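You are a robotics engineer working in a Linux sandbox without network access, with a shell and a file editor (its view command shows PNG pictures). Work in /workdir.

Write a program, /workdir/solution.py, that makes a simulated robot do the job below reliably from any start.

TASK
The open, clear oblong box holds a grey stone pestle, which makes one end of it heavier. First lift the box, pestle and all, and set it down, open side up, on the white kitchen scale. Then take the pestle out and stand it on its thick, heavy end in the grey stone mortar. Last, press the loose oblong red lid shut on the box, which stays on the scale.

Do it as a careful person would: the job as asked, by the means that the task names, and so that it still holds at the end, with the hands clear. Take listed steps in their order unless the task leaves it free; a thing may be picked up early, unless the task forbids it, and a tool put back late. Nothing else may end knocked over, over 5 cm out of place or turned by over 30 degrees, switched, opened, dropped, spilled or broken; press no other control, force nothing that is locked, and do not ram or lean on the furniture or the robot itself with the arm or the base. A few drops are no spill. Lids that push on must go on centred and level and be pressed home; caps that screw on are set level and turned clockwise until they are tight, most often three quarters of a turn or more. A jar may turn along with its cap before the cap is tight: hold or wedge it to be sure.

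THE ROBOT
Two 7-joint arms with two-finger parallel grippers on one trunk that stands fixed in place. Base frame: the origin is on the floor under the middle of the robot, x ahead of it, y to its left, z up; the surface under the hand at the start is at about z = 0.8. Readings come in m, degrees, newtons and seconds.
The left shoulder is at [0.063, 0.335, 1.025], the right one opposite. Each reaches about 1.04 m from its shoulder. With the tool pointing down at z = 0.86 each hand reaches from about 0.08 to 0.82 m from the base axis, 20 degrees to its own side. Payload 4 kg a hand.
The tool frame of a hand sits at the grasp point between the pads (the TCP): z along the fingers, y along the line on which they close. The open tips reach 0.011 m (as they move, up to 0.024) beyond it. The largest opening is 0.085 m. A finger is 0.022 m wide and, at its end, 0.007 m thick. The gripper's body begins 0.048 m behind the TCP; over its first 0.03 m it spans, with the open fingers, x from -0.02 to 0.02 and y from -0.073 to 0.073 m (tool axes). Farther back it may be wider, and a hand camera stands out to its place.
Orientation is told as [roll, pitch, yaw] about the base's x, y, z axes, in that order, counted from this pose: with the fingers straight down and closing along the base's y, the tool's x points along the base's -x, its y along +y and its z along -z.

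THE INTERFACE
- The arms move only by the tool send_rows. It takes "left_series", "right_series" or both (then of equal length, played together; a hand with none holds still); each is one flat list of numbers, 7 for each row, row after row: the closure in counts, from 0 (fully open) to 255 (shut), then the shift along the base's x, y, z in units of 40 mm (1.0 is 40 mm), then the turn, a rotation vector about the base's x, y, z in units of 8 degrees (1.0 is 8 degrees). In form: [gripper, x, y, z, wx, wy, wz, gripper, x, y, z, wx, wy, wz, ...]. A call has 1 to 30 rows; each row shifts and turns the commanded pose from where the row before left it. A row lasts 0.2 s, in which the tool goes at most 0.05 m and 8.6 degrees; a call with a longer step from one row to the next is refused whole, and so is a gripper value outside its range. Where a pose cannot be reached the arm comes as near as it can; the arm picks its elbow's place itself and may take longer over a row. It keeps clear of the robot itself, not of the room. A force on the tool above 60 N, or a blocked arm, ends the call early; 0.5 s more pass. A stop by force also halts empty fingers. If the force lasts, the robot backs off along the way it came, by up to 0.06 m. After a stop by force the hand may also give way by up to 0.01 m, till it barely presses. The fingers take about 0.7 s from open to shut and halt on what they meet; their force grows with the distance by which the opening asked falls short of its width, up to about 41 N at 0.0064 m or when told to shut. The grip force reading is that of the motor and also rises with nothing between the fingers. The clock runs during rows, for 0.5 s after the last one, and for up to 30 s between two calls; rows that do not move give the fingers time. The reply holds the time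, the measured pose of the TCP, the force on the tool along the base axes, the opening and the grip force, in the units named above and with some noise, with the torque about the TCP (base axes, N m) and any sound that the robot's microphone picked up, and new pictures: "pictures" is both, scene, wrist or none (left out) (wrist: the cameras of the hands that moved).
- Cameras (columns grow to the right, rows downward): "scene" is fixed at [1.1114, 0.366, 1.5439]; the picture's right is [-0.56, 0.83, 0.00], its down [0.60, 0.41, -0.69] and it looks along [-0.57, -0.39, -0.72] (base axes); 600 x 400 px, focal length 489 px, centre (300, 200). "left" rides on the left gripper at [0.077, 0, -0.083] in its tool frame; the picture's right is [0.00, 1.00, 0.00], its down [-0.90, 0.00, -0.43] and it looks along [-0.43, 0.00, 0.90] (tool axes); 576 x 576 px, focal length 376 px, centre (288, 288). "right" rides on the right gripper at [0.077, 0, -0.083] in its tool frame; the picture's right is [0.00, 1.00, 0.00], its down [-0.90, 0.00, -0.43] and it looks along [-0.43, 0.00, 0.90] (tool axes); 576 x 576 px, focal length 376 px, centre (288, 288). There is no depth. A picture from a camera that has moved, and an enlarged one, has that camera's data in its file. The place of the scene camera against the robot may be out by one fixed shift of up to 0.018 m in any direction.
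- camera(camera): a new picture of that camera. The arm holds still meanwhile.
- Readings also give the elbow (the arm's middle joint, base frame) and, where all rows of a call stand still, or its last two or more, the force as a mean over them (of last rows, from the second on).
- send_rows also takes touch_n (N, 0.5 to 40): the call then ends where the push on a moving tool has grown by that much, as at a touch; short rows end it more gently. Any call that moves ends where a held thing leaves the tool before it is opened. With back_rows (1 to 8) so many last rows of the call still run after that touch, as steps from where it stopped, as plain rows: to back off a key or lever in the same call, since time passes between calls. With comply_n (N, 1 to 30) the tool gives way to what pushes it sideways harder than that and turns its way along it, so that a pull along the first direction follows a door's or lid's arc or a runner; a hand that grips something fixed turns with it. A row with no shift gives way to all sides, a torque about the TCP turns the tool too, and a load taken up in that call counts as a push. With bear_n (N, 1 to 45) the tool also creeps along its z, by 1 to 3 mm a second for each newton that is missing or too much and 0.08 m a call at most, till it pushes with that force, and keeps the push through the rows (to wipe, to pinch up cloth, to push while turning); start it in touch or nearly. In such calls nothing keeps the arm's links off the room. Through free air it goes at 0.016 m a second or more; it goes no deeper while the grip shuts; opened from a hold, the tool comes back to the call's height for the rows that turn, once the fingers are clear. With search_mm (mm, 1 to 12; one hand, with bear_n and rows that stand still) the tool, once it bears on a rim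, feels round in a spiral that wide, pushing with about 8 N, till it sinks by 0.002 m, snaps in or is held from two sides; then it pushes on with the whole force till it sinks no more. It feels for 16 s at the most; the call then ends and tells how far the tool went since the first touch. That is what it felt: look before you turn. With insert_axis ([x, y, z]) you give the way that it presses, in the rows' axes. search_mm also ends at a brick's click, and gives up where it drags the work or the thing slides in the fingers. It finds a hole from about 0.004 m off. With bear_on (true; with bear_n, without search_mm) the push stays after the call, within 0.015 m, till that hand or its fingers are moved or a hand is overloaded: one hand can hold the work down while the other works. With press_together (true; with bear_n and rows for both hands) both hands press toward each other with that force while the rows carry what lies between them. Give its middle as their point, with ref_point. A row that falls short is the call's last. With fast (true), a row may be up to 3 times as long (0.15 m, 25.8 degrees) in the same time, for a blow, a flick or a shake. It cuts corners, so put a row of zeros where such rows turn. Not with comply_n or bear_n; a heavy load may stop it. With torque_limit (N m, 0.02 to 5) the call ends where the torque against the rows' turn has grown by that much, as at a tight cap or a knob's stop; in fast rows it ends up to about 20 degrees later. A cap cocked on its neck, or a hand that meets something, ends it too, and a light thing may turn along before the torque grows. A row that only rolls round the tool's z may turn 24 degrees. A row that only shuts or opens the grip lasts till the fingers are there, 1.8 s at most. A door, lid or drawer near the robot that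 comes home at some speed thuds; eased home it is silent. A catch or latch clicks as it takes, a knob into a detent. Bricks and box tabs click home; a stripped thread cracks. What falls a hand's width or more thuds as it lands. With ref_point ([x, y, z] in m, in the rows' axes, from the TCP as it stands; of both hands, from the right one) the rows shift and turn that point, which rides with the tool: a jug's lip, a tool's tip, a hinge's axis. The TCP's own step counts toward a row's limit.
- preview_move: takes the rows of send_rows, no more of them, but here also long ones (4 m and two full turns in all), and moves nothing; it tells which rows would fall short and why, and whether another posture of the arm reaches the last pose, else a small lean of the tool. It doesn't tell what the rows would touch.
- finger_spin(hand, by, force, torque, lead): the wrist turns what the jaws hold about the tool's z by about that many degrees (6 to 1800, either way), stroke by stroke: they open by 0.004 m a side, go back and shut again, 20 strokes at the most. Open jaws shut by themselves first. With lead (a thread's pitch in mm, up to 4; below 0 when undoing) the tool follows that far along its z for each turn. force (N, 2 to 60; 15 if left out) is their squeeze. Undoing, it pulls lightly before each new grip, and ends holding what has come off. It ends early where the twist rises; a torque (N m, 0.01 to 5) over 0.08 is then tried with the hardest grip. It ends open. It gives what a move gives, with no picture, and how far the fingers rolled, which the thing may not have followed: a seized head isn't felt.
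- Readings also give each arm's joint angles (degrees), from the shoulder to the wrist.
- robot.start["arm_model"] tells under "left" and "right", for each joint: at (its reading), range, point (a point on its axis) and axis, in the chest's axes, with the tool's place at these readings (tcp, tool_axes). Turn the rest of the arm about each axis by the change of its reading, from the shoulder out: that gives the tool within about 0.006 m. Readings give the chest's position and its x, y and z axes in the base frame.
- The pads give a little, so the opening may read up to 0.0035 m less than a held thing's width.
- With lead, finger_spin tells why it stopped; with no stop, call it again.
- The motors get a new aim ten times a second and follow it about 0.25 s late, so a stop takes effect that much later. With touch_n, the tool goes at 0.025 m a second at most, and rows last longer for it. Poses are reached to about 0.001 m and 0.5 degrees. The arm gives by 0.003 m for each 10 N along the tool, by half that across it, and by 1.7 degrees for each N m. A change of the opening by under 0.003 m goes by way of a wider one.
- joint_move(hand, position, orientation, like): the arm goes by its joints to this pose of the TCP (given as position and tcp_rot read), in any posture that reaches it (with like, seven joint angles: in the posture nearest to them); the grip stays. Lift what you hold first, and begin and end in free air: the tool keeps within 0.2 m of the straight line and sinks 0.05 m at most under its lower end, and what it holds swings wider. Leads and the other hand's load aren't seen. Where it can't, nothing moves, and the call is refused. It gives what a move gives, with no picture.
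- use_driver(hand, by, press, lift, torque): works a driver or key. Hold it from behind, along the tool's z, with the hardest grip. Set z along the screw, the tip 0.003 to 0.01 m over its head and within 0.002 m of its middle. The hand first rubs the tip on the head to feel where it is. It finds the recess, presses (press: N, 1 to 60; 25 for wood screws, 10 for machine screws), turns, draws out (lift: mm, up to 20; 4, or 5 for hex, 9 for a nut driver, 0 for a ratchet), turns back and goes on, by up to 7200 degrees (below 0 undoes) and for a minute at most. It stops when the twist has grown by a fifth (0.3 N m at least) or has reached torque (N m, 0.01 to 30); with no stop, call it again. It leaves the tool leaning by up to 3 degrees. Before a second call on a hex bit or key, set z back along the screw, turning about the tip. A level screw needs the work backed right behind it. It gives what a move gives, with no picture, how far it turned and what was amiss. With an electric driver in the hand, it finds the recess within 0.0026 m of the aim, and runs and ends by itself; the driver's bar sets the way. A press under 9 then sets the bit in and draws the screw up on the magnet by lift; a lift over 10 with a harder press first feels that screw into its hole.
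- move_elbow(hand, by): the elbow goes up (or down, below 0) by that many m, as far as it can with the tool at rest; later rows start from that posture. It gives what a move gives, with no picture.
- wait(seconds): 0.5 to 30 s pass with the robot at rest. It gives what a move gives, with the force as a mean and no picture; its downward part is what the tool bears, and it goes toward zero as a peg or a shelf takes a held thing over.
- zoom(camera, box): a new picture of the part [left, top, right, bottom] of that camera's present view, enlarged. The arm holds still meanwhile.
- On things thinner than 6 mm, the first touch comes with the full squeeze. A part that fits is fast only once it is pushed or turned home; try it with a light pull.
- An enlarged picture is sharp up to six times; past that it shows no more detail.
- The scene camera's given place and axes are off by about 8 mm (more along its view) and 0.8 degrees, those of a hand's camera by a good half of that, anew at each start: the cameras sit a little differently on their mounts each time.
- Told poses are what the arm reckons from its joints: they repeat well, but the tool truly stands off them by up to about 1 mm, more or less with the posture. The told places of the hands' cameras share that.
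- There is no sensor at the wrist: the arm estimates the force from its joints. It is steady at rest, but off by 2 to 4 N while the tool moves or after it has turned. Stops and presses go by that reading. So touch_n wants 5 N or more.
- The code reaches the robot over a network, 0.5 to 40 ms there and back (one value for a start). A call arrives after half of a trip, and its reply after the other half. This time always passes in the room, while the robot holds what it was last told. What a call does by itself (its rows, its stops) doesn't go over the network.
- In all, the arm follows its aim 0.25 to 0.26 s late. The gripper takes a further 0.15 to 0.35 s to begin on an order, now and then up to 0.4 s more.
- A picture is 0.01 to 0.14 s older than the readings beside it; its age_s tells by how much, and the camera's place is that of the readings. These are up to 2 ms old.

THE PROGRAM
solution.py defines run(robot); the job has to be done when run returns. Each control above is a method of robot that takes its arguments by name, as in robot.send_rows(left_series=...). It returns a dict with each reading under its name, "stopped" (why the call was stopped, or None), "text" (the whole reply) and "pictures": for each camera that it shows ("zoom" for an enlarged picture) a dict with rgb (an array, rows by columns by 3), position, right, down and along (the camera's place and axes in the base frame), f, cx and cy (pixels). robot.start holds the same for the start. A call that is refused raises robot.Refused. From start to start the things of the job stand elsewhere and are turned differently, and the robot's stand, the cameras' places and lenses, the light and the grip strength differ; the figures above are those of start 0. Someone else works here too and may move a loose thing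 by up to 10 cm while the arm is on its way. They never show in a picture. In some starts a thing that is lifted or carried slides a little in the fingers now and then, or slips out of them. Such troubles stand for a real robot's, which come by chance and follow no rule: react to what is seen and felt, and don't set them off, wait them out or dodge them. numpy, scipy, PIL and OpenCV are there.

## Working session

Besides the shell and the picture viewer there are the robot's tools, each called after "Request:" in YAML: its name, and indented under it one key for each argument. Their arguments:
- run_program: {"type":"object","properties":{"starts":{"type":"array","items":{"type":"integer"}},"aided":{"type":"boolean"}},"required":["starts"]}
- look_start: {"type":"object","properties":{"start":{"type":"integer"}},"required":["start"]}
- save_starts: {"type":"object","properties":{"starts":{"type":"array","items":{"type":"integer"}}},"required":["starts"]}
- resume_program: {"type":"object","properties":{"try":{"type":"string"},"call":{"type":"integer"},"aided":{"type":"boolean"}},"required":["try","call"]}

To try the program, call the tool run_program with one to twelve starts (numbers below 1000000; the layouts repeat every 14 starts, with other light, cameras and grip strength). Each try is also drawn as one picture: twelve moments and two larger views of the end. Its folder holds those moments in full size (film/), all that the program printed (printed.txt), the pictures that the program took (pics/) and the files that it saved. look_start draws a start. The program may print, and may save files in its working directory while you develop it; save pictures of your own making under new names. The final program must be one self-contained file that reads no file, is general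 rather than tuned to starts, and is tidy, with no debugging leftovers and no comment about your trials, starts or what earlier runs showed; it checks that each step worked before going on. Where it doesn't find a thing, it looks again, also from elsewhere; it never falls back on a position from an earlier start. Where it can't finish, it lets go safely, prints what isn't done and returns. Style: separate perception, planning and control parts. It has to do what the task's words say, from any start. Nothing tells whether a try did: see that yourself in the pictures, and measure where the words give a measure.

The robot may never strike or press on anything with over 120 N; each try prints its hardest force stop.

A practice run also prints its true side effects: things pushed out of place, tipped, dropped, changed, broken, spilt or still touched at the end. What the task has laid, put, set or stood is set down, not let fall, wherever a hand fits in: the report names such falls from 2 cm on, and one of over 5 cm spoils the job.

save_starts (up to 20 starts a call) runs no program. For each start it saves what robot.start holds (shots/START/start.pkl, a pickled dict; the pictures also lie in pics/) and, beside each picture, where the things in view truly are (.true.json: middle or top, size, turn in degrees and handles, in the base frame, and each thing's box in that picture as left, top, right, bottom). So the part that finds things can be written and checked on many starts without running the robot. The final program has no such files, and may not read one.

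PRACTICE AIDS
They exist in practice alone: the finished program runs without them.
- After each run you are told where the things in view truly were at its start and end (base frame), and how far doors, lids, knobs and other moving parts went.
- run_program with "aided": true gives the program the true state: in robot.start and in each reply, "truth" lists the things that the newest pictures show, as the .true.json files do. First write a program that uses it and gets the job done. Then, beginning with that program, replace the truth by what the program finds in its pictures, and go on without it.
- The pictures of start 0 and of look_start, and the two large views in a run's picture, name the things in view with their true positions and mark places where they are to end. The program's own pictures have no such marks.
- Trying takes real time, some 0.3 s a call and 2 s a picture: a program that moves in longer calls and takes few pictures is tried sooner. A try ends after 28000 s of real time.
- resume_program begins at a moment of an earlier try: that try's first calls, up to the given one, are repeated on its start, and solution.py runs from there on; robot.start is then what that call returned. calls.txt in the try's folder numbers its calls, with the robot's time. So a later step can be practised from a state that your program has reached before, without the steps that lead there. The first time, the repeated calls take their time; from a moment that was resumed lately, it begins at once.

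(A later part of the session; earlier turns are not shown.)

Request:
run_program:
  starts: [348,349,350,351,352,353,354]

```text
start 348: the program ran to its end; ended at 356 s after 223 calls; force stops 0; side effects: none; picture: runs/085_start348/film.png
truly, at the start (base frame, m): food box middle [0.647, 0.225, 0.83], turned -139.0 degrees; kitchen scale pan top [0.522, 0.016, 0.818], turned -135.0 degrees; pestle middle [0.646, 0.224, 0.843], turned -130.0 degrees; mortar top [0.91, -0.086, 0.824], turned 157.0 degrees; tongs middle [0.347, -0.114, 0.815], turned -43.0 degrees; soup spoon middle [0.534, -0.194, 0.809], turned -131.0 degrees; kitchen scale middle [0.509, 0.028, 0.809], turned -135.0 degrees; kitchen scale tare button middle [0.409, 0.05, 0.819], slid to -0.0 (shut 0.0, open 0.002); bean tub lid middle [0.711, -0.166, 0.897], turned -135.0 degrees; bean tub middle [0.711, -0.166, 0.85], turned -135.0 degrees; steel mixing bowl middle [0.622, -0.339, 0.845], turned -135.0 degrees; lid middle [0.757, 0.092, 0.818], turned -135.0 degrees; starch tub lid middle [0.827, -0.262, 0.897], turned -135.0 degrees; leaf shred middle [0.724, 0.389, 0.801]; leaf shred middle [0.73, 0.381, 0.801]
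truly, at the end (base frame, m): food box middle [0.522, 0.009, 0.848], turned -45.0 degrees; pestle middle [0.902, -0.082, 0.899], turned -18.0 degrees; mortar top [0.91, -0.086, 0.824], turned 157.0 degrees; bean tub lid middle [0.711, -0.166, 0.897], turned -135.0 degrees; mortar middle [0.91, -0.086, 0.845], turned 157.0 degrees; bean tub middle [0.711, -0.166, 0.85], turned -135.0 degrees; lid middle [0.522, 0.009, 0.877], turned 135.0 degrees; starch tub lid middle [0.827, -0.262, 0.897], turned -135.0 degrees; starch tub middle [0.827, -0.262, 0.85], turned -135.0 degrees; kitchen scale middle [0.509, 0.028, 0.809], turned -135.0 degrees; glass paste bowl middle [0.888, 0.292, 0.832], turned -135.0 degrees; bean paste lump middle [0.92, 0.275, 0.812]; soup spoon middle [0.534, -0.194, 0.809], turned -131.0 degrees; bean paste lump middle [0.907, 0.311, 0.811]; steel mixing bowl middle [0.622, -0.339, 0.845], turned -135.0 degrees
truly, parts that move: kitchen scale tare button slides from 0 (shut) to 2 (open) mm: -0 at the start, -0 to -0 on the way, -0 at the end
The job is done.

start 349: the program ran to its end; ended at 354 s after 242 calls; force stops 0; side effects: none; picture: runs/085_start349/film.png
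truly, at the start (base frame, m): food box middle [0.348, 0.666, 0.83], turned -94.0 degrees; kitchen scale pan top [0.408, 0.43, 0.818], turned -90.0 degrees; pestle middle [0.349, 0.665, 0.843], turned -85.0 degrees; kitchen scale tare button middle [0.304, 0.375, 0.819], slid to -0.0 (shut 0.0, open 0.002); tongs middle [0.376, 0.215, 0.815], turned 2.0 degrees; kitchen scale middle [0.39, 0.43, 0.809], turned -90.0 degrees; soup spoon middle [0.565, 0.29, 0.809], turned -86.0 degrees; bean tub lid middle [0.67, 0.435, 0.897], turned -90.0 degrees; lid middle [0.52, 0.65, 0.818], turned -90.0 degrees
truly, at the end (base frame, m): food box middle [0.408, 0.426, 0.848], turned 90.0 degrees; kitchen scale pan top [0.408, 0.43, 0.818], turned -90.0 degrees; pestle middle [0.797, 0.657, 0.899], turned -30.0 degrees; mortar top [0.805, 0.653, 0.824], turned 60.0 degrees; bean tub lid middle [0.67, 0.435, 0.897], turned -90.0 degrees; mortar middle [0.805, 0.653, 0.845], turned 60.0 degrees; bean tub middle [0.67, 0.435, 0.85], turned -90.0 degrees; starch tub lid middle [0.82, 0.45, 0.897], turned -90.0 degrees; starch tub middle [0.82, 0.45, 0.85], turned -90.0 degrees; lid middle [0.408, 0.426, 0.877], turned -90.0 degrees; glass paste bowl middle [0.471, 0.885, 0.832], turned -90.0 degrees; kitchen scale middle [0.39, 0.43, 0.809], turned -90.0 degrees; bean paste lump middle [0.472, 0.912, 0.811]; steel mixing bowl middle [0.73, 0.25, 0.845], turned -90.0 degrees; soup spoon middle [0.565, 0.29, 0.809], turned -86.0 degrees
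truly, parts that move: kitchen scale tare button slides from 0 (shut) to 2 (open) mm: -0 at the start, -0 to -0 on the way, -0 at the end
shut_box: the left hand was stopped in row 8 (left hand): the held thing left the tool; the commanded pose is now the measured one
shut_box: the left hand was stopped in row 7 (left hand): the held thing left the tool; the commanded pose is now the measured one
The job is done.

start 350: the program ran to its end; ended at 462 s after 297 calls; force stops 0; side effects: none; picture: runs/085_start350/film.png
truly, at the start (base frame, m): food box middle [0.647, 0.225, 0.83], turned -139.0 degrees; kitchen scale pan top [0.522, 0.016, 0.818], turned -135.0 degrees; pestle middle [0.646, 0.224, 0.843], turned -130.0 degrees; mortar top [0.965, -0.069, 0.824], turned 120.0 degrees; tongs middle [0.347, -0.114, 0.815], turned -43.0 degrees; soup spoon middle [0.534, -0.194, 0.809], turned -131.0 degrees; bean tub lid middle [0.711, -0.166, 0.897], turned -135.0 degrees; kitchen scale tare button middle [0.409, 0.05, 0.819], slid to -0.0 (shut 0.0, open 0.002); kitchen scale middle [0.509, 0.028, 0.809], turned -135.0 degrees; bean tub middle [0.711, -0.166, 0.85], turned -135.0 degrees; steel mixing bowl middle [0.622, -0.339, 0.845], turned -135.0 degrees
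truly, at the end (base frame, m): food box middle [0.517, 0.017, 0.848], turned -50.0 degrees; pestle middle [0.956, -0.065, 0.899], turned 7.0 degrees; mortar top [0.965, -0.069, 0.824], turned 120.0 degrees; bean tub lid middle [0.711, -0.166, 0.897], turned -135.0 degrees; mortar middle [0.965, -0.069, 0.845], turned 120.0 degrees; bean tub middle [0.711, -0.166, 0.85], turned -135.0 degrees; starch tub lid middle [0.827, -0.261, 0.897], turned -135.0 degrees; starch tub middle [0.827, -0.261, 0.85], turned -135.0 degrees; lid middle [0.517, 0.017, 0.877], turned 130.0 degrees; glass paste bowl middle [0.888, 0.293, 0.832], turned -135.0 degrees; bean paste lump middle [0.92, 0.276, 0.812]; bean paste lump middle [0.907, 0.311, 0.811]; kitchen scale middle [0.509, 0.028, 0.809], turned -135.0 degrees
truly, parts that move: kitchen scale tare button slides from 0 (shut) to 2 (open) mm: -0 at the start, -0 to -0 on the way, -0 at the end
pestle_into_mortar: the right hand was stopped in row 7 (right hand): the held thing left the tool; the commanded pose is now the measured one
pestle_into_mortar: the pestle is not firmly in the fingers (opening 0.0000 m)
pestle_into_mortar: the right hand was stopped: stopped (right hand): the held thing left the tool; the commanded pose is now the measured one
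The job is done.

start 351: the program ran to its end; ended at 308 s after 196 calls; force stops 0; side effects: none; picture: runs/085_start351/film.png
truly, at the start (base frame, m): food box middle [0.682, 0.19, 0.83], turned -139.0 degrees; kitchen scale pan top [0.557, -0.02, 0.818], turned -135.0 degrees; pestle middle [0.682, 0.188, 0.843], turned -130.0 degrees; mortar top [0.891, -0.119, 0.824], turned -55.0 degrees; tongs middle [0.382, -0.149, 0.815], turned -43.0 degrees; soup spoon middle [0.569, -0.23, 0.809], turned -131.0 degrees; kitchen scale tare button middle [0.445, 0.015, 0.819], slid to -0.0 (shut 0.0, open 0.002); kitchen scale middle [0.544, -0.007, 0.809], turned -135.0 degrees; bean tub lid middle [0.746, -0.201, 0.897], turned -135.0 degrees; steel mixing bowl middle [0.658, -0.375, 0.845], turned -135.0 degrees; bean tub middle [0.746, -0.201, 0.85], turned -135.0 degrees
truly, at the end (base frame, m): food box middle [0.56, -0.019, 0.848], turned 108.0 degrees; pestle middle [0.89, -0.119, 0.899], turned -37.0 degrees; mortar top [0.891, -0.119, 0.824], turned -55.0 degrees; bean tub lid middle [0.746, -0.201, 0.897], turned -135.0 degrees; bean tub middle [0.746, -0.201, 0.85], turned -135.0 degrees; lid middle [0.56, -0.019, 0.877], turned -72.0 degrees; mortar middle [0.891, -0.119, 0.845], turned -55.0 degrees; starch tub lid middle [0.863, -0.297, 0.897], turned -135.0 degrees; starch tub middle [0.863, -0.297, 0.85], turned -135.0 degrees; kitchen scale middle [0.545, -0.007, 0.809], turned -135.0 degrees; soup spoon middle [0.569, -0.23, 0.809], turned -131.0 degrees; steel mixing bowl middle [0.658, -0.375, 0.845], turned -135.0 degrees; tongs middle [0.382, -0.149, 0.815], turned -43.0 degrees
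truly, parts that move: kitchen scale tare button slides from 0 (shut) to 2 (open) mm: -0 at the start, -0 to -0 on the way, -0 at the end
The job is done.

start 352: the program ran to its end; ended at 299 s after 189 calls; force stops 0; side effects: none; picture: runs/085_start352/film.png
truly, at the start (base frame, m): food box middle [0.647, 0.225, 0.83], turned -139.0 degrees; kitchen scale pan top [0.522, 0.016, 0.818], turned -135.0 degrees; pestle middle [0.646, 0.224, 0.843], turned -130.0 degrees; mortar top [0.957, -0.055, 0.824], turned 18.0 degrees; tongs middle [0.347, -0.114, 0.815], turned -43.0 degrees; leaf shred middle [0.724, 0.39, 0.801]; leaf shred middle [0.73, 0.381, 0.801]; kitchen scale tare button middle [0.409, 0.05, 0.819], slid to -0.0 (shut 0.0, open 0.002); kitchen scale middle [0.509, 0.028, 0.809], turned -135.0 degrees; soup spoon middle [0.534, -0.194, 0.809], turned -131.0 degrees; bean tub lid middle [0.711, -0.166, 0.897], turned -135.0 degrees
truly, at the end (base frame, m): food box middle [0.529, 0.013, 0.848], turned 105.0 degrees; kitchen scale pan top [0.522, 0.016, 0.818], turned -135.0 degrees; pestle middle [0.95, -0.061, 0.899], turned 39.0 degrees; mortar top [0.957, -0.055, 0.824], turned 18.0 degrees; bean tub lid middle [0.711, -0.166, 0.897], turned -135.0 degrees; mortar middle [0.957, -0.055, 0.845], turned 18.0 degrees; bean tub middle [0.711, -0.166, 0.85], turned -135.0 degrees; starch tub lid middle [0.827, -0.261, 0.897], turned -135.0 degrees; starch tub middle [0.827, -0.261, 0.85], turned -135.0 degrees; lid middle [0.529, 0.013, 0.877], turned -75.0 degrees; kitchen scale middle [0.509, 0.028, 0.809], turned -135.0 degrees; glass paste bowl middle [0.888, 0.293, 0.832], turned -135.0 degrees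; bean paste lump middle [0.92, 0.276, 0.812]; bean paste lump middle [0.907, 0.311, 0.811]; steel mixing bowl middle [0.622, -0.339, 0.845], turned -135.0 degrees; soup spoon middle [0.534, -0.194, 0.809], turned -131.0 degrees
truly, parts that move: kitchen scale tare button slides from 0 (shut) to 2 (open) mm: -0 at the start, -0 to -0 on the way, -0 at the end
The job is done.

start 353: the program ran to its end; ended at 325 s after 200 calls; force stops 0; side effects: none; picture: runs/085_start353/film.png
truly, at the start (base frame, m): food box middle [0.682, 0.261, 0.83], turned -139.0 degrees; kitchen scale pan top [0.557, 0.051, 0.818], turned -135.0 degrees; pestle middle [0.682, 0.259, 0.843], turned -130.0 degrees; mortar top [0.978, -0.125, 0.824], turned 61.0 degrees; kitchen scale tare button middle [0.445, 0.086, 0.819], slid to -0.0 (shut 0.0, open 0.002); tongs middle [0.382, -0.078, 0.815], turned -43.0 degrees; kitchen scale middle [0.544, 0.064, 0.809], turned -135.0 degrees; soup spoon middle [0.569, -0.159, 0.809], turned -131.0 degrees; bean tub lid middle [0.746, -0.131, 0.897], turned -135.0 degrees; steel mixing bowl middle [0.658, -0.304, 0.845], turned -135.0 degrees; leaf shred middle [0.759, 0.425, 0.801]; leaf shred middle [0.765, 0.416, 0.801]; bean tub middle [0.746, -0.131, 0.85], turned -135.0 degrees; lid middle [0.792, 0.127, 0.818], turned -135.0 degrees
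truly, at the end (base frame, m): food box middle [0.558, 0.048, 0.848], turned 75.0 degrees; pestle middle [0.968, -0.121, 0.899], turned -26.0 degrees; mortar top [0.978, -0.125, 0.824], turned 61.0 degrees; bean tub lid middle [0.746, -0.131, 0.897], turned -135.0 degrees; starch tub lid middle [0.863, -0.226, 0.897], turned -135.0 degrees; bean tub middle [0.746, -0.131, 0.85], turned -135.0 degrees; mortar middle [0.978, -0.125, 0.845], turned 61.0 degrees; starch tub middle [0.863, -0.226, 0.85], turned -135.0 degrees; lid middle [0.558, 0.048, 0.877], turned -105.0 degrees; steel mixing bowl middle [0.658, -0.304, 0.845], turned -135.0 degrees; soup spoon middle [0.569, -0.159, 0.809], turned -131.0 degrees; kitchen scale middle [0.545, 0.064, 0.809], turned -135.0 degrees
truly, parts that move: kitchen scale tare button slides from 0 (shut) to 2 (open) mm: -0 at the start, -0 to -0 on the way, -0 at the end
The job is done.

start 354: the program ran to its end; ended at 321 s after 202 calls; force stops 0; side effects: none; picture: runs/085_start354/film.png
truly, at the start (base frame, m): food box middle [0.717, 0.155, 0.83], turned -139.0 degrees; kitchen scale pan top [0.593, -0.055, 0.818], turned -135.0 degrees; pestle middle [0.717, 0.153, 0.843], turned -130.0 degrees; mortar top [0.994, -0.109, 0.824], turned 133.0 degrees; tongs middle [0.417, -0.184, 0.815], turned -43.0 degrees; kitchen scale tare button middle [0.48, -0.02, 0.819], slid to -0.0 (shut 0.0, open 0.002); kitchen scale middle [0.58, -0.042, 0.809], turned -135.0 degrees; soup spoon middle [0.605, -0.265, 0.809], turned -131.0 degrees; bean tub lid middle [0.781, -0.237, 0.897], turned -135.0 degrees; bean tub middle [0.781, -0.237, 0.85], turned -135.0 degrees; steel mixing bowl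 middle [0.693, -0.41, 0.845], turned -135.0 degrees
truly, at the end (base frame, m): food box middle [0.597, -0.057, 0.848], turned 106.0 degrees; pestle middle [0.984, -0.109, 0.899], turned -4.0 degrees; mortar top [0.994, -0.109, 0.824], turned 133.0 degrees; bean tub lid middle [0.781, -0.237, 0.897], turned -135.0 degrees; starch tub lid middle [0.898, -0.332, 0.897], turned -135.0 degrees; bean tub middle [0.781, -0.237, 0.85], turned -135.0 degrees; mortar middle [0.994, -0.109, 0.845], turned 133.0 degrees; starch tub middle [0.898, -0.332, 0.85], turned -135.0 degrees; lid middle [0.597, -0.057, 0.877], turned -74.0 degrees; steel mixing bowl middle [0.693, -0.41, 0.845], turned -135.0 degrees; kitchen scale middle [0.58, -0.042, 0.809], turned -135.0 degrees; soup spoon middle [0.605, -0.265, 0.809], turned -131.0 degrees
truly, parts that move: kitchen scale tare button slides from 0 (shut) to 2 (open) mm: -0 at the start, -0 to -0 on the way, -0 at the end
The job is done.
```

View /workdir/runs/085_start350/film.png

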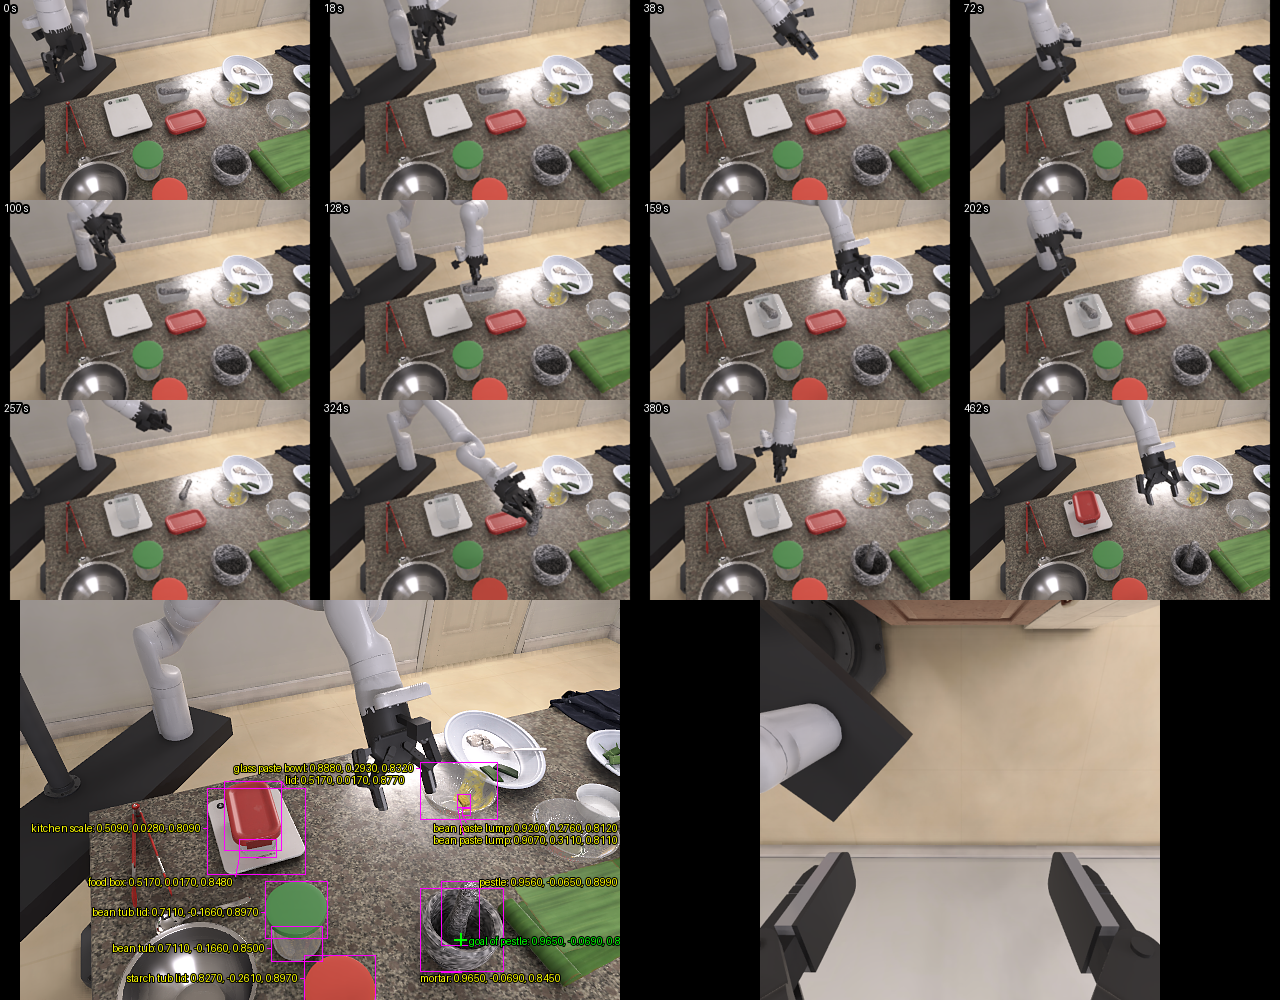

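```bash
cd /workdir; ls runs/085_start350 runs/085_start350/film; cat runs/085_start350/printed.txt; grep -n "left the tool" runs/085_start350/calls.txt | head
```

```text
runs/085_start350:
calls.txt
film
film.png
pics
printed.txt
solution.py

runs/085_start350/film:
00_0s.png
01_18s.png
02_38s.png
03_72s.png
04_100s.png
05_128s.png
06_159s.png
07_202s.png
08_257s.png
09_324s.png
10_380s.png
11_462s.png
pestle_into_mortar: the right hand was stopped in row 7 (right hand): the held thing left the tool; the commanded pose is now the measured one
pestle_into_mortar: the pestle is not firmly in the fingers (opening 0.0000 m)
pestle_into_mortar: the right hand was stopped: stopped (right hand): the held thing left the tool; the commanded pose is now the measured one
The job is done.
```

Request:
run_program:
  starts: [355,356,357,358,359,360,361]

```text
start 355: the program ran to its end; ended at 422 s after 261 calls; force stops 0; side effects: none; picture: runs/086_start355/film.png
truly, at the start (base frame, m): food box middle [0.647, 0.225, 0.83], turned -139.0 degrees; kitchen scale pan top [0.522, 0.016, 0.818], turned -135.0 degrees; pestle middle [0.646, 0.224, 0.843], turned -130.0 degrees; mortar top [0.906, 0.042, 0.824], turned 125.0 degrees; tongs middle [0.347, -0.114, 0.815], turned -43.0 degrees; soup spoon middle [0.534, -0.194, 0.809], turned -131.0 degrees; kitchen scale middle [0.509, 0.028, 0.809], turned -135.0 degrees; kitchen scale tare button middle [0.409, 0.05, 0.819], slid to -0.0 (shut 0.0, open 0.002); bean tub lid middle [0.711, -0.166, 0.897], turned -135.0 degrees; bean tub middle [0.711, -0.166, 0.85], turned -135.0 degrees; steel mixing bowl middle [0.622, -0.339, 0.845], turned -135.0 degrees; starch tub lid middle [0.827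, -0.262, 0.897], turned -135.0 degrees; lid middle [0.757, 0.092, 0.818], turned -135.0 degrees; leaf shred middle [0.724, 0.389, 0.801]
truly, at the end (base frame, m): food box middle [0.516, 0.012, 0.848], turned -44.0 degrees; kitchen scale pan top [0.522, 0.016, 0.818], turned -135.0 degrees; pestle middle [0.899, 0.038, 0.899], turned 23.0 degrees; mortar top [0.906, 0.042, 0.824], turned 125.0 degrees; mortar middle [0.906, 0.042, 0.845], turned 125.0 degrees; bean tub lid middle [0.711, -0.166, 0.897], turned -135.0 degrees; lid middle [0.516, 0.012, 0.877], turned 136.0 degrees; bean tub middle [0.711, -0.166, 0.85], turned -135.0 degrees; kitchen scale middle [0.509, 0.028, 0.809], turned -135.0 degrees; glass paste bowl middle [0.888, 0.292, 0.832], turned -135.0 degrees; starch tub lid middle [0.827, -0.262, 0.897], turned -135.0 degrees; bean paste lump middle [0.92, 0.275, 0.812]; bean paste lump middle [0.907, 0.311, 0.811]; starch tub middle [0.827, -0.262, 0.85], turned -135.0 degrees; kitchen scale tare button middle [0.409, 0.05, 0.819], slid to -0.0 (shut 0.0, open 0.002); leaf shred middle [0.73, 0.381, 0.801]
truly, parts that move: kitchen scale tare button slides from 0 (shut) to 2 (open) mm: -0 at the start, -0 to -0 on the way, -0 at the end
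shut_box: the left hand was stopped in row 8 (left hand): the held thing left the tool; the commanded pose is now the measured one
shut_box: the box no longer shows where the lid is to go
The job is done.

start 356: the program ran to its end; ended at 319 s after 206 calls; force stops 0; side effects: none; picture: runs/086_start356/film.png
truly, at the start (base frame, m): food box middle [0.682, 0.19, 0.83], turned -139.0 degrees; kitchen scale pan top [0.557, -0.02, 0.818], turned -135.0 degrees; pestle middle [0.682, 0.188, 0.843], turned -130.0 degrees; tongs middle [0.382, -0.149, 0.815], turned -43.0 degrees; kitchen scale tare button middle [0.445, 0.015, 0.819], slid to -0.0 (shut 0.0, open 0.002); kitchen scale middle [0.544, -0.007, 0.809], turned -135.0 degrees; soup spoon middle [0.569, -0.23, 0.809], turned -131.0 degrees; bean tub lid middle [0.746, -0.201, 0.897], turned -135.0 degrees; bean tub middle [0.746, -0.201, 0.85], turned -135.0 degrees; steel mixing bowl middle [0.658, -0.375, 0.845], turned -135.0 degrees
truly, at the end (base frame, m): food box middle [0.562, -0.022, 0.848], turned 106.0 degrees; pestle middle [0.904, -0.137, 0.899], turned -38.0 degrees; bean tub lid middle [0.746, -0.201, 0.897], turned -135.0 degrees; bean tub middle [0.746, -0.201, 0.85], turned -135.0 degrees; mortar middle [0.912, -0.14, 0.845], turned 31.0 degrees; starch tub lid middle [0.863, -0.297, 0.897], turned -135.0 degrees; lid middle [0.562, -0.022, 0.879], turned -74.0 degrees; starch tub middle [0.863, -0.297, 0.85], turned -135.0 degrees; kitchen scale middle [0.545, -0.007, 0.809], turned -135.0 degrees; steel mixing bowl middle [0.658, -0.375, 0.845], turned -135.0 degrees; soup spoon middle [0.569, -0.23, 0.809], turned -131.0 degrees; kitchen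 scale tare button middle [0.445, 0.015, 0.819], slid to -0.0 (shut 0.0, open 0.002)
truly, parts that move: kitchen scale tare button slides from 0 (shut) to 2 (open) mm: -0 at the start, -0 to -0 on the way, -0 at the end
The job is done.

start 357: the program ran to its end; ended at 282 s after 180 calls; force stops 0; side effects: none; picture: runs/086_start357/film.png
truly, at the start (base frame, m): food box middle [0.717, 0.225, 0.83], turned -139.0 degrees; kitchen scale pan top [0.593, 0.016, 0.818], turned -135.0 degrees; pestle middle [0.717, 0.224, 0.843], turned -130.0 degrees; tongs middle [0.417, -0.114, 0.815], turned -43.0 degrees; kitchen scale tare button middle [0.48, 0.05, 0.819], slid to -0.0 (shut 0.0, open 0.002); soup spoon middle [0.605, -0.194, 0.809], turned -131.0 degrees; kitchen scale middle [0.58, 0.028, 0.809], turned -135.0 degrees; bean tub lid middle [0.781, -0.166, 0.897], turned -135.0 degrees; steel mixing bowl middle [0.693, -0.339, 0.845], turned -135.0 degrees; leaf shred middle [0.795, 0.389, 0.801]; leaf shred middle [0.8, 0.381, 0.801]; bean tub middle [0.781, -0.166, 0.85], turned -135.0 degrees
truly, at the end (base frame, m): food box middle [0.585, 0.019, 0.848], turned -105.0 degrees; pestle middle [0.965, 0.026, 0.899], turned -23.0 degrees; mortar middle [0.977, 0.023, 0.845], turned 166.0 degrees; bean tub lid middle [0.781, -0.166, 0.897], turned -135.0 degrees; lid middle [0.585, 0.019, 0.877], turned -105.0 degrees; glass paste bowl middle [0.959, 0.292, 0.832], turned -135.0 degrees; bean tub middle [0.781, -0.166, 0.85], turned -135.0 degrees; bean paste lump middle [0.991, 0.275, 0.812]; kitchen scale middle [0.58, 0.028, 0.809], turned -135.0 degrees; bean paste lump middle [0.978, 0.311, 0.811]; starch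 tub lid middle [0.898, -0.262, 0.897], turned -135.0 degrees; starch tub middle [0.898, -0.262, 0.85], turned -135.0 degrees; kitchen scale tare button middle [0.48, 0.05, 0.819], slid to -0.0 (shut 0.0, open 0.002)
truly, parts that move: kitchen scale tare button slides from 0 (shut) to 2 (open) mm: -0 at the start, -0 to -0 on the way, -0 at the end
The job is done.

start 358: the program ran to its end; ended at 334 s after 209 calls; force stops 0; side effects: none; picture: runs/086_start358/film.png
truly, at the start (base frame, m): food box middle [0.682, 0.26, 0.83], turned -139.0 degrees; kitchen scale pan top [0.557, 0.051, 0.818], turned -135.0 degrees; pestle middle [0.682, 0.259, 0.843], turned -130.0 degrees; mortar top [0.993, -0.139, 0.824], turned 175.0 degrees; tongs middle [0.382, -0.078, 0.815], turned -43.0 degrees; soup spoon middle [0.569, -0.159, 0.809], turned -131.0 degrees; kitchen scale tare button middle [0.445, 0.086, 0.819], slid to -0.0 (shut 0.0, open 0.002); kitchen scale middle [0.544, 0.064, 0.809], turned -135.0 degrees; bean tub lid middle [0.746, -0.131, 0.897], turned -135.0 degrees; steel mixing bowl middle [0.658, -0.304, 0.845], turned -135.0 degrees; bean tub middle [0.746, -0.131, 0.85], turned -135.0 degrees
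truly, at the end (base frame, m): food box middle [0.564, 0.048, 0.848], turned 75.0 degrees; pestle middle [0.983, -0.133, 0.899], turned -26.0 degrees; mortar top [0.993, -0.139, 0.824], turned 175.0 degrees; starch tub lid middle [0.863, -0.226, 0.897], turned -135.0 degrees; starch tub middle [0.863, -0.226, 0.85], turned -135.0 degrees; bean tub lid middle [0.746, -0.131, 0.897], turned -135.0 degrees; bean tub middle [0.746, -0.131, 0.85], turned -135.0 degrees; mortar middle [0.993, -0.139, 0.845], turned 175.0 degrees; steel mixing bowl middle [0.658, -0.304, 0.845], turned -135.0 degrees; soup spoon middle [0.569, -0.159, 0.809], turned -131.0 degrees; lid middle [0.564, 0.048, 0.877], turned -105.0 degrees
truly, parts that move: kitchen scale tare button slides from 0 (shut) to 2 (open) mm: -0 at the start, -0 to -0 on the way, -0 at the end
The job is done.

start 359: the program ran to its end; ended at 346 s after 225 calls; force stops 0; side effects: none; picture: runs/086_start359/film.png
truly, at the start (base frame, m): food box middle [0.682, 0.19, 0.83], turned -139.0 degrees; kitchen scale pan top [0.557, -0.02, 0.818], turned -135.0 degrees; pestle middle [0.682, 0.188, 0.843], turned -130.0 degrees; mortar top [0.915, -0.048, 0.824], turned -45.0 degrees; tongs middle [0.382, -0.149, 0.815], turned -43.0 degrees; kitchen scale tare button middle [0.445, 0.015, 0.819], slid to -0.0 (shut 0.0, open 0.002); soup spoon middle [0.569, -0.23, 0.809], turned -131.0 degrees; kitchen scale middle [0.544, -0.007, 0.809], turned -135.0 degrees; bean tub lid middle [0.746, -0.201, 0.897], turned -135.0 degrees; bean tub middle [0.746, -0.201, 0.85], turned -135.0 degrees; steel mixing bowl middle [0.658, -0.375, 0.845], turned -135.0 degrees; leaf shred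 middle [0.759, 0.354, 0.801]; leaf shred middle [0.765, 0.345, 0.801]
truly, at the end (base frame, m): food box middle [0.564, -0.021, 0.848], turned 106.0 degrees; pestle middle [0.906, -0.048, 0.899], turned 9.0 degrees; mortar top [0.915, -0.048, 0.824], turned -45.0 degrees; bean tub lid middle [0.746, -0.201, 0.897], turned -135.0 degrees; bean tub middle [0.746, -0.201, 0.85], turned -135.0 degrees; lid middle [0.564, -0.021, 0.877], turned -74.0 degrees; mortar middle [0.915, -0.048, 0.845], turned -45.0 degrees; starch tub lid middle [0.863, -0.297, 0.897], turned -135.0 degrees; kitchen scale middle [0.545, -0.007, 0.809], turned -135.0 degrees; starch tub middle [0.863, -0.297, 0.85], turned -135.0 degrees; soup spoon middle [0.569, -0.23, 0.809], turned -131.0 degrees; steel mixing bowl middle [0.658, -0.375, 0.845], turned -135.0 degrees; kitchen scale tare button middle [0.445, 0.015, 0.819], slid to -0.0 (shut 0.0, open 0.002); glass paste bowl middle [0.923, 0.257, 0.832], turned -135.0 degrees; tongs middle [0.382, -0.149, 0.815], turned -43.0 degrees
truly, parts that move: kitchen scale tare button slides from 0 (shut) to 2 (open) mm: -0 at the start, -0 to -0 on the way, -0 at the end
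shut_box: the left hand was stopped in row 8 (left hand): the held thing left the tool; the commanded pose is now the measured one
The job is done.

start 360: the program ran to its end; ended at 318 s after 199 calls; force stops 0; side effects: none; picture: runs/086_start360/film.png
truly, at the start (base frame, m): food box middle [0.647, 0.225, 0.83], turned -139.0 degrees; kitchen scale pan top [0.522, 0.016, 0.818], turned -135.0 degrees; pestle middle [0.646, 0.224, 0.843], turned -130.0 degrees; mortar top [0.928, -0.119, 0.824], turned 24.0 degrees; tongs middle [0.347, -0.114, 0.815], turned -43.0 degrees; soup spoon middle [0.534, -0.194, 0.809], turned -131.0 degrees; kitchen scale middle [0.509, 0.028, 0.809], turned -135.0 degrees; kitchen scale tare button middle [0.409, 0.05, 0.819], slid to -0.0 (shut 0.0, open 0.002); bean tub lid middle [0.711, -0.166, 0.897], turned -135.0 degrees; bean tub middle [0.711, -0.166, 0.85], turned -135.0 degrees; steel mixing bowl middle [0.622, -0.339, 0.845], turned -135.0 degrees; starch tub lid middle [0.827, -0.261, 0.897], turned -135.0 degrees; lid middle [0.757, 0.092, 0.818], turned -135.0 degrees
truly, at the end (base frame, m): food box middle [0.513, 0.009, 0.848], turned -44.0 degrees; kitchen scale pan top [0.522, 0.016, 0.818], turned -135.0 degrees; pestle middle [0.917, -0.117, 0.899], turned -21.0 degrees; mortar top [0.928, -0.119, 0.824], turned 24.0 degrees; bean tub lid middle [0.711, -0.166, 0.897], turned -135.0 degrees; bean tub middle [0.711, -0.166, 0.85], turned -135.0 degrees; mortar middle [0.928, -0.119, 0.845], turned 24.0 degrees; starch tub lid middle [0.827, -0.261, 0.897], turned -135.0 degrees; starch tub middle [0.827, -0.261, 0.85], turned -135.0 degrees; lid middle [0.513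, 0.009, 0.877], turned 136.0 degrees; kitchen scale middle [0.509, 0.028, 0.809], turned -135.0 degrees; steel mixing bowl middle [0.622, -0.339, 0.845], turned -135.0 degrees; soup spoon middle [0.534, -0.194, 0.809], turned -131.0 degrees
truly, parts that move: kitchen scale tare button slides from 0 (shut) to 2 (open) mm: -0 at the start, -0 to -0 on the way, -0 at the end
The job is done.

start 361: the program ran to its end; ended at 329 s after 218 calls; force stops 0; side effects: none; picture: runs/086_start361/film.png
truly, at the start (base frame, m): food box middle [0.398, 0.616, 0.83], turned -94.0 degrees; kitchen scale pan top [0.458, 0.38, 0.818], turned -90.0 degrees; pestle middle [0.399, 0.615, 0.843], turned -85.0 degrees; mortar top [0.838, 0.596, 0.824], turned 176.0 degrees; tongs middle [0.426, 0.165, 0.815], turned 2.0 degrees; kitchen scale tare button middle [0.354, 0.325, 0.819], slid to -0.0 (shut 0.0, open 0.002); kitchen scale middle [0.44, 0.38, 0.809], turned -90.0 degrees; soup spoon middle [0.615, 0.24, 0.809], turned -86.0 degrees; lid middle [0.57, 0.6, 0.818], turned -90.0 degrees; steel mixing bowl middle [0.78, 0.2, 0.845], turned -90.0 degrees; bean tub lid middle [0.72, 0.385, 0.897], turned -90.0 degrees
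truly, at the end (base frame, m): food box middle [0.473, 0.379, 0.848], turned 90.0 degrees; pestle middle [0.829, 0.593, 0.899], turned 35.0 degrees; mortar top [0.838, 0.596, 0.824], turned 176.0 degrees; bean tub lid middle [0.72, 0.385, 0.897], turned -90.0 degrees; mortar middle [0.838, 0.596, 0.845], turned 176.0 degrees; bean tub middle [0.72, 0.385, 0.85], turned -90.0 degrees; starch tub lid middle [0.87, 0.4, 0.897], turned -90.0 degrees; starch tub middle [0.87, 0.4, 0.85], turned -90.0 degrees; lid middle [0.473, 0.379, 0.877], turned -90.0 degrees; glass paste bowl middle [0.521, 0.834, 0.832], turned -90.0 degrees; bean paste lump middle [0.556, 0.845, 0.812]; kitchen scale middle [0.44, 0.38, 0.809], turned -90.0 degrees; bean paste lump middle [0.522, 0.862, 0.811]; steel mixing bowl middle [0.78, 0.2, 0.845], turned -90.0 degrees
truly, parts that move: kitchen scale tare button slides from 0 (shut) to 2 (open) mm: -0 at the start, -0 to -0 on the way, -0 at the end
pestle_into_mortar: the left hand was stopped in row 7 (left hand): the held thing left the tool; the commanded pose is now the measured one
The job is done.
```

```bash
cd /workdir; cat mont.py; python mont.py tmp/ends_v5.png 4 480 $(for d in runs/085_start3* runs/086_start3*; do ls $d/film/11_*; done); ls runs/086_start356/pics | tail -8
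```

```text
import sys
from PIL import Image, ImageDraw
def mont(files,out,cols=3,w=500):
    ims=[Image.open(f).convert('RGB') for f in files]
    ims=[i.resize((w,int(i.height*w/i.width)),Image.LANCZOS) for i in ims]
    h=max(i.height for i in ims); rows=(len(ims)+cols-1)//cols
    M=Image.new('RGB',(cols*w,rows*h))
    for k,(i,f) in enumerate(zip(ims,files)):
        ImageDraw.Draw(i).text((3,3),'/'.join(f.split('/')[-3:]),fill=(255,255,0))
        M.paste(i,((k%cols)*w,(k//cols)*h))
    M.save(out)
if __name__=='__main__':
    mont(sys.argv[4:],sys.argv[1],int(sys.argv[2]),int(sys.argv[3]))
230_left.json
230_left.png
233_left.json
233_left.png
236_left.json
236_left.png
239_left.json
239_left.png
```

View /workdir/tmp/ends_v5.png

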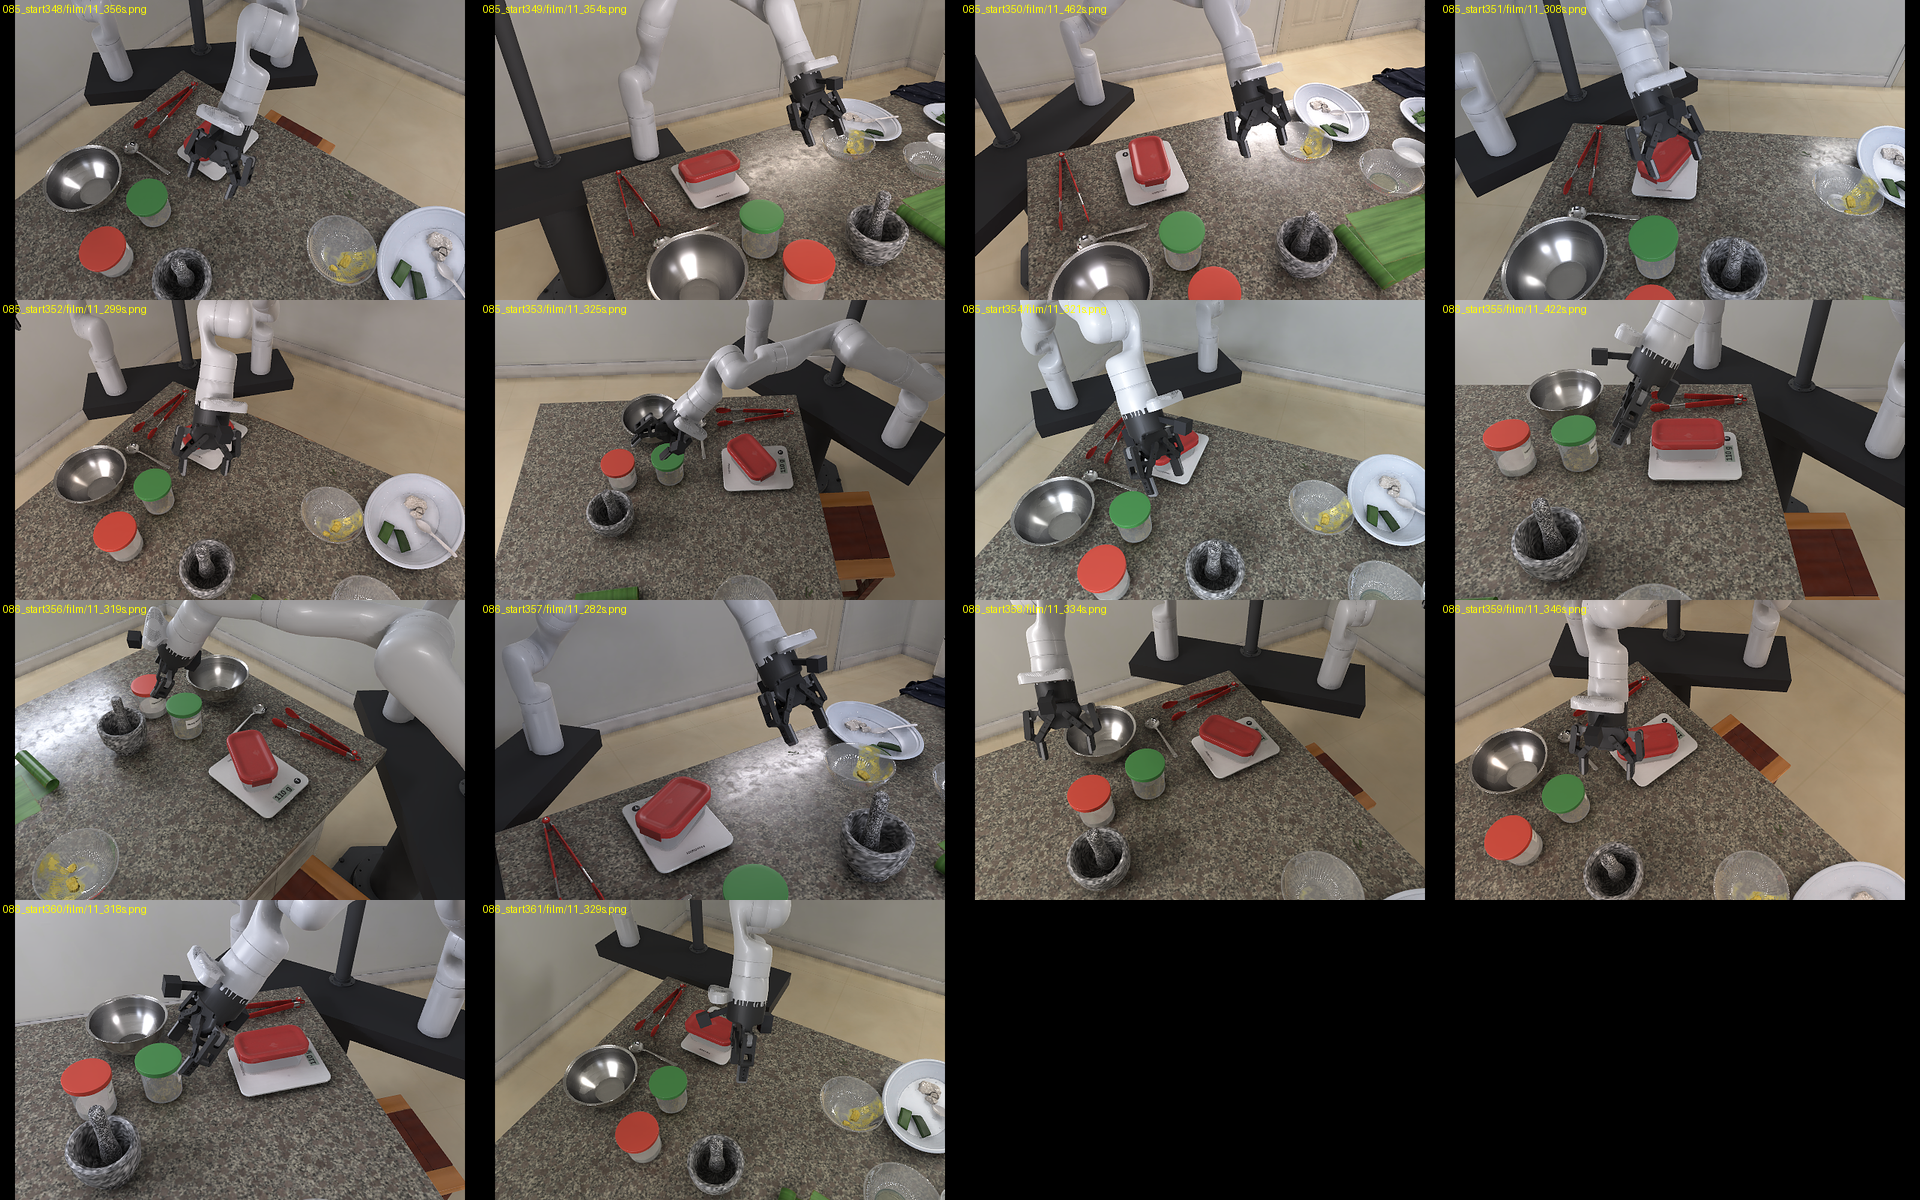

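```bash
cd /workdir; python mont.py tmp/m356.png 4 480 $(ls runs/086_start356/pics/*_left.png | tail -4) $(ls runs/086_start355/pics/*_left.png | tail -4); tail -45 runs/086_start356/calls.txt | cut -c1-220; grep -n "def shut_box" -A110 solution.py
```

```text
162 252.3 s send_rows
163 253.3 s wait
164 253.3 s camera
165 257.2 s send_rows
166 260.4 s send_rows
167 261.4 s wait
168 261.4 s camera
169 263.0 s send_rows
170 264.5 s send_rows
171 266.0 s send_rows
172 269.9 s send_rows
173 270.9 s wait
174 270.9 s camera
175 271.9 s send_rows
176 278.4 s send_rows
177 279.5 s send_rows
178 281.5 s send_rows
179 283.5 s joint_move
180 285.1 s send_rows
181 286.1 s wait
182 286.1 s camera
183 287.0 s send_rows
184 288.0 s wait
185 288.0 s camera
186 290.4 s joint_move
187 292.1 s send_rows
188 293.4 s send_rows
189 297.9 s send_rows
190 300.0 s send_rows
191 302.9 s send_rows
192 304.5 s send_rows
193 306.3 s send_rows
194 307.8 s joint_move
195 309.5 s send_rows
196 310.5 s wait
197 310.5 s camera
198 311.4 s send_rows
199 312.4 s wait
200 312.4 s camera
201 316.5 s joint_move
202 317.5 s wait
203 317.5 s camera
204 318.4 s send_rows
205 319.4 s wait
206 319.4 s camera
1634:    def shut_box(self):
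1635-        """Done when the lid has been pressed and is then seen level and down on the rim."""
1636-        if not self.lid_onto_box():
1637-            self.pressed = False
1638-            return False
1639-        if not self.pressed:
1640-            self.pressed = self.press_lid(self.things["lid"])
1641-            return False
1642-        if level_gap(self.things["lid"], pan(self.things["scale"])) > 0.04:
1643-            raise Trouble("the box has slid toward the scale's edge")
1644-        return True
1645-
1646-    def press_lid(self, lid):
1647-        """Presses on the middle of the lid; tells whether it bore the force.
1648-
1649-        The push grows slowly and steadily, so that the lid has time to sink home.
1650-        """
1651-        place = self.place
1652-        paths = press_paths(lid, place.floor)
1653-        route = best_route(place.hands, paths, crowding(paths, place.obstacles("mortar", "pestle")))
1654-        hand = place.take_up(route)
1655-        touch = paths[route.index][1]
1656-        hand.grip(0)
1657-        hand.move(raised(touch, 0.013))
1658-        hand.feel(raised(touch, -0.016), 25, speed=0.008)
1659-        if apart(hand.pose, touch)[0] > 0.007:
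1660-            raise Trouble("the fingers did not meet the lid at its height")
1661-        force, sunk = hand.press(40)
1662-        return force > 33 and sunk < 0.012
1663-
1664-    def achieve(self, step, attempts):
1665-        """Repeats a step till it sees that it is done."""
1666-        for _ in range(attempts):
1667-            try:
1668-                if step():
1669-                    return True
1670-            except SETBACKS as trouble:
1671-                print(f"{step.__name__}: {trouble}")
1672-        return False
1673-
1674-    def withdraw(self):
1675-        for hand in self.place.hands:
1676-            try:
1677-                hand.rise(self.place.floor)
1678-            except Trouble as trouble:
1679-                print(f"Withdrawing: {trouble}")
1680-
1681-
1682-def run(robot):
1683-    job = Job(robot)
1684-    steps = [(job.get_bearings, 2, "finding the scale and the mortar"),
1685-             (job.box_onto_scale, 7, "setting the box on the scale"),
1686-             (job.pestle_into_mortar, 7, "standing the pestle in the mortar"),
1687-             (job.shut_box, 16, "pressing the lid shut on the box"),
1688-             (job.pestle_into_mortar, 4, "seeing that the pestle still stands")]
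1689-    while steps and job.achieve(*steps[0][:2]):
1690-        steps.pop(0)
1691-    job.withdraw()
1692-    print("Not done: " + "; ".join(step[2] for step in steps) if steps else "The job is done.")
```

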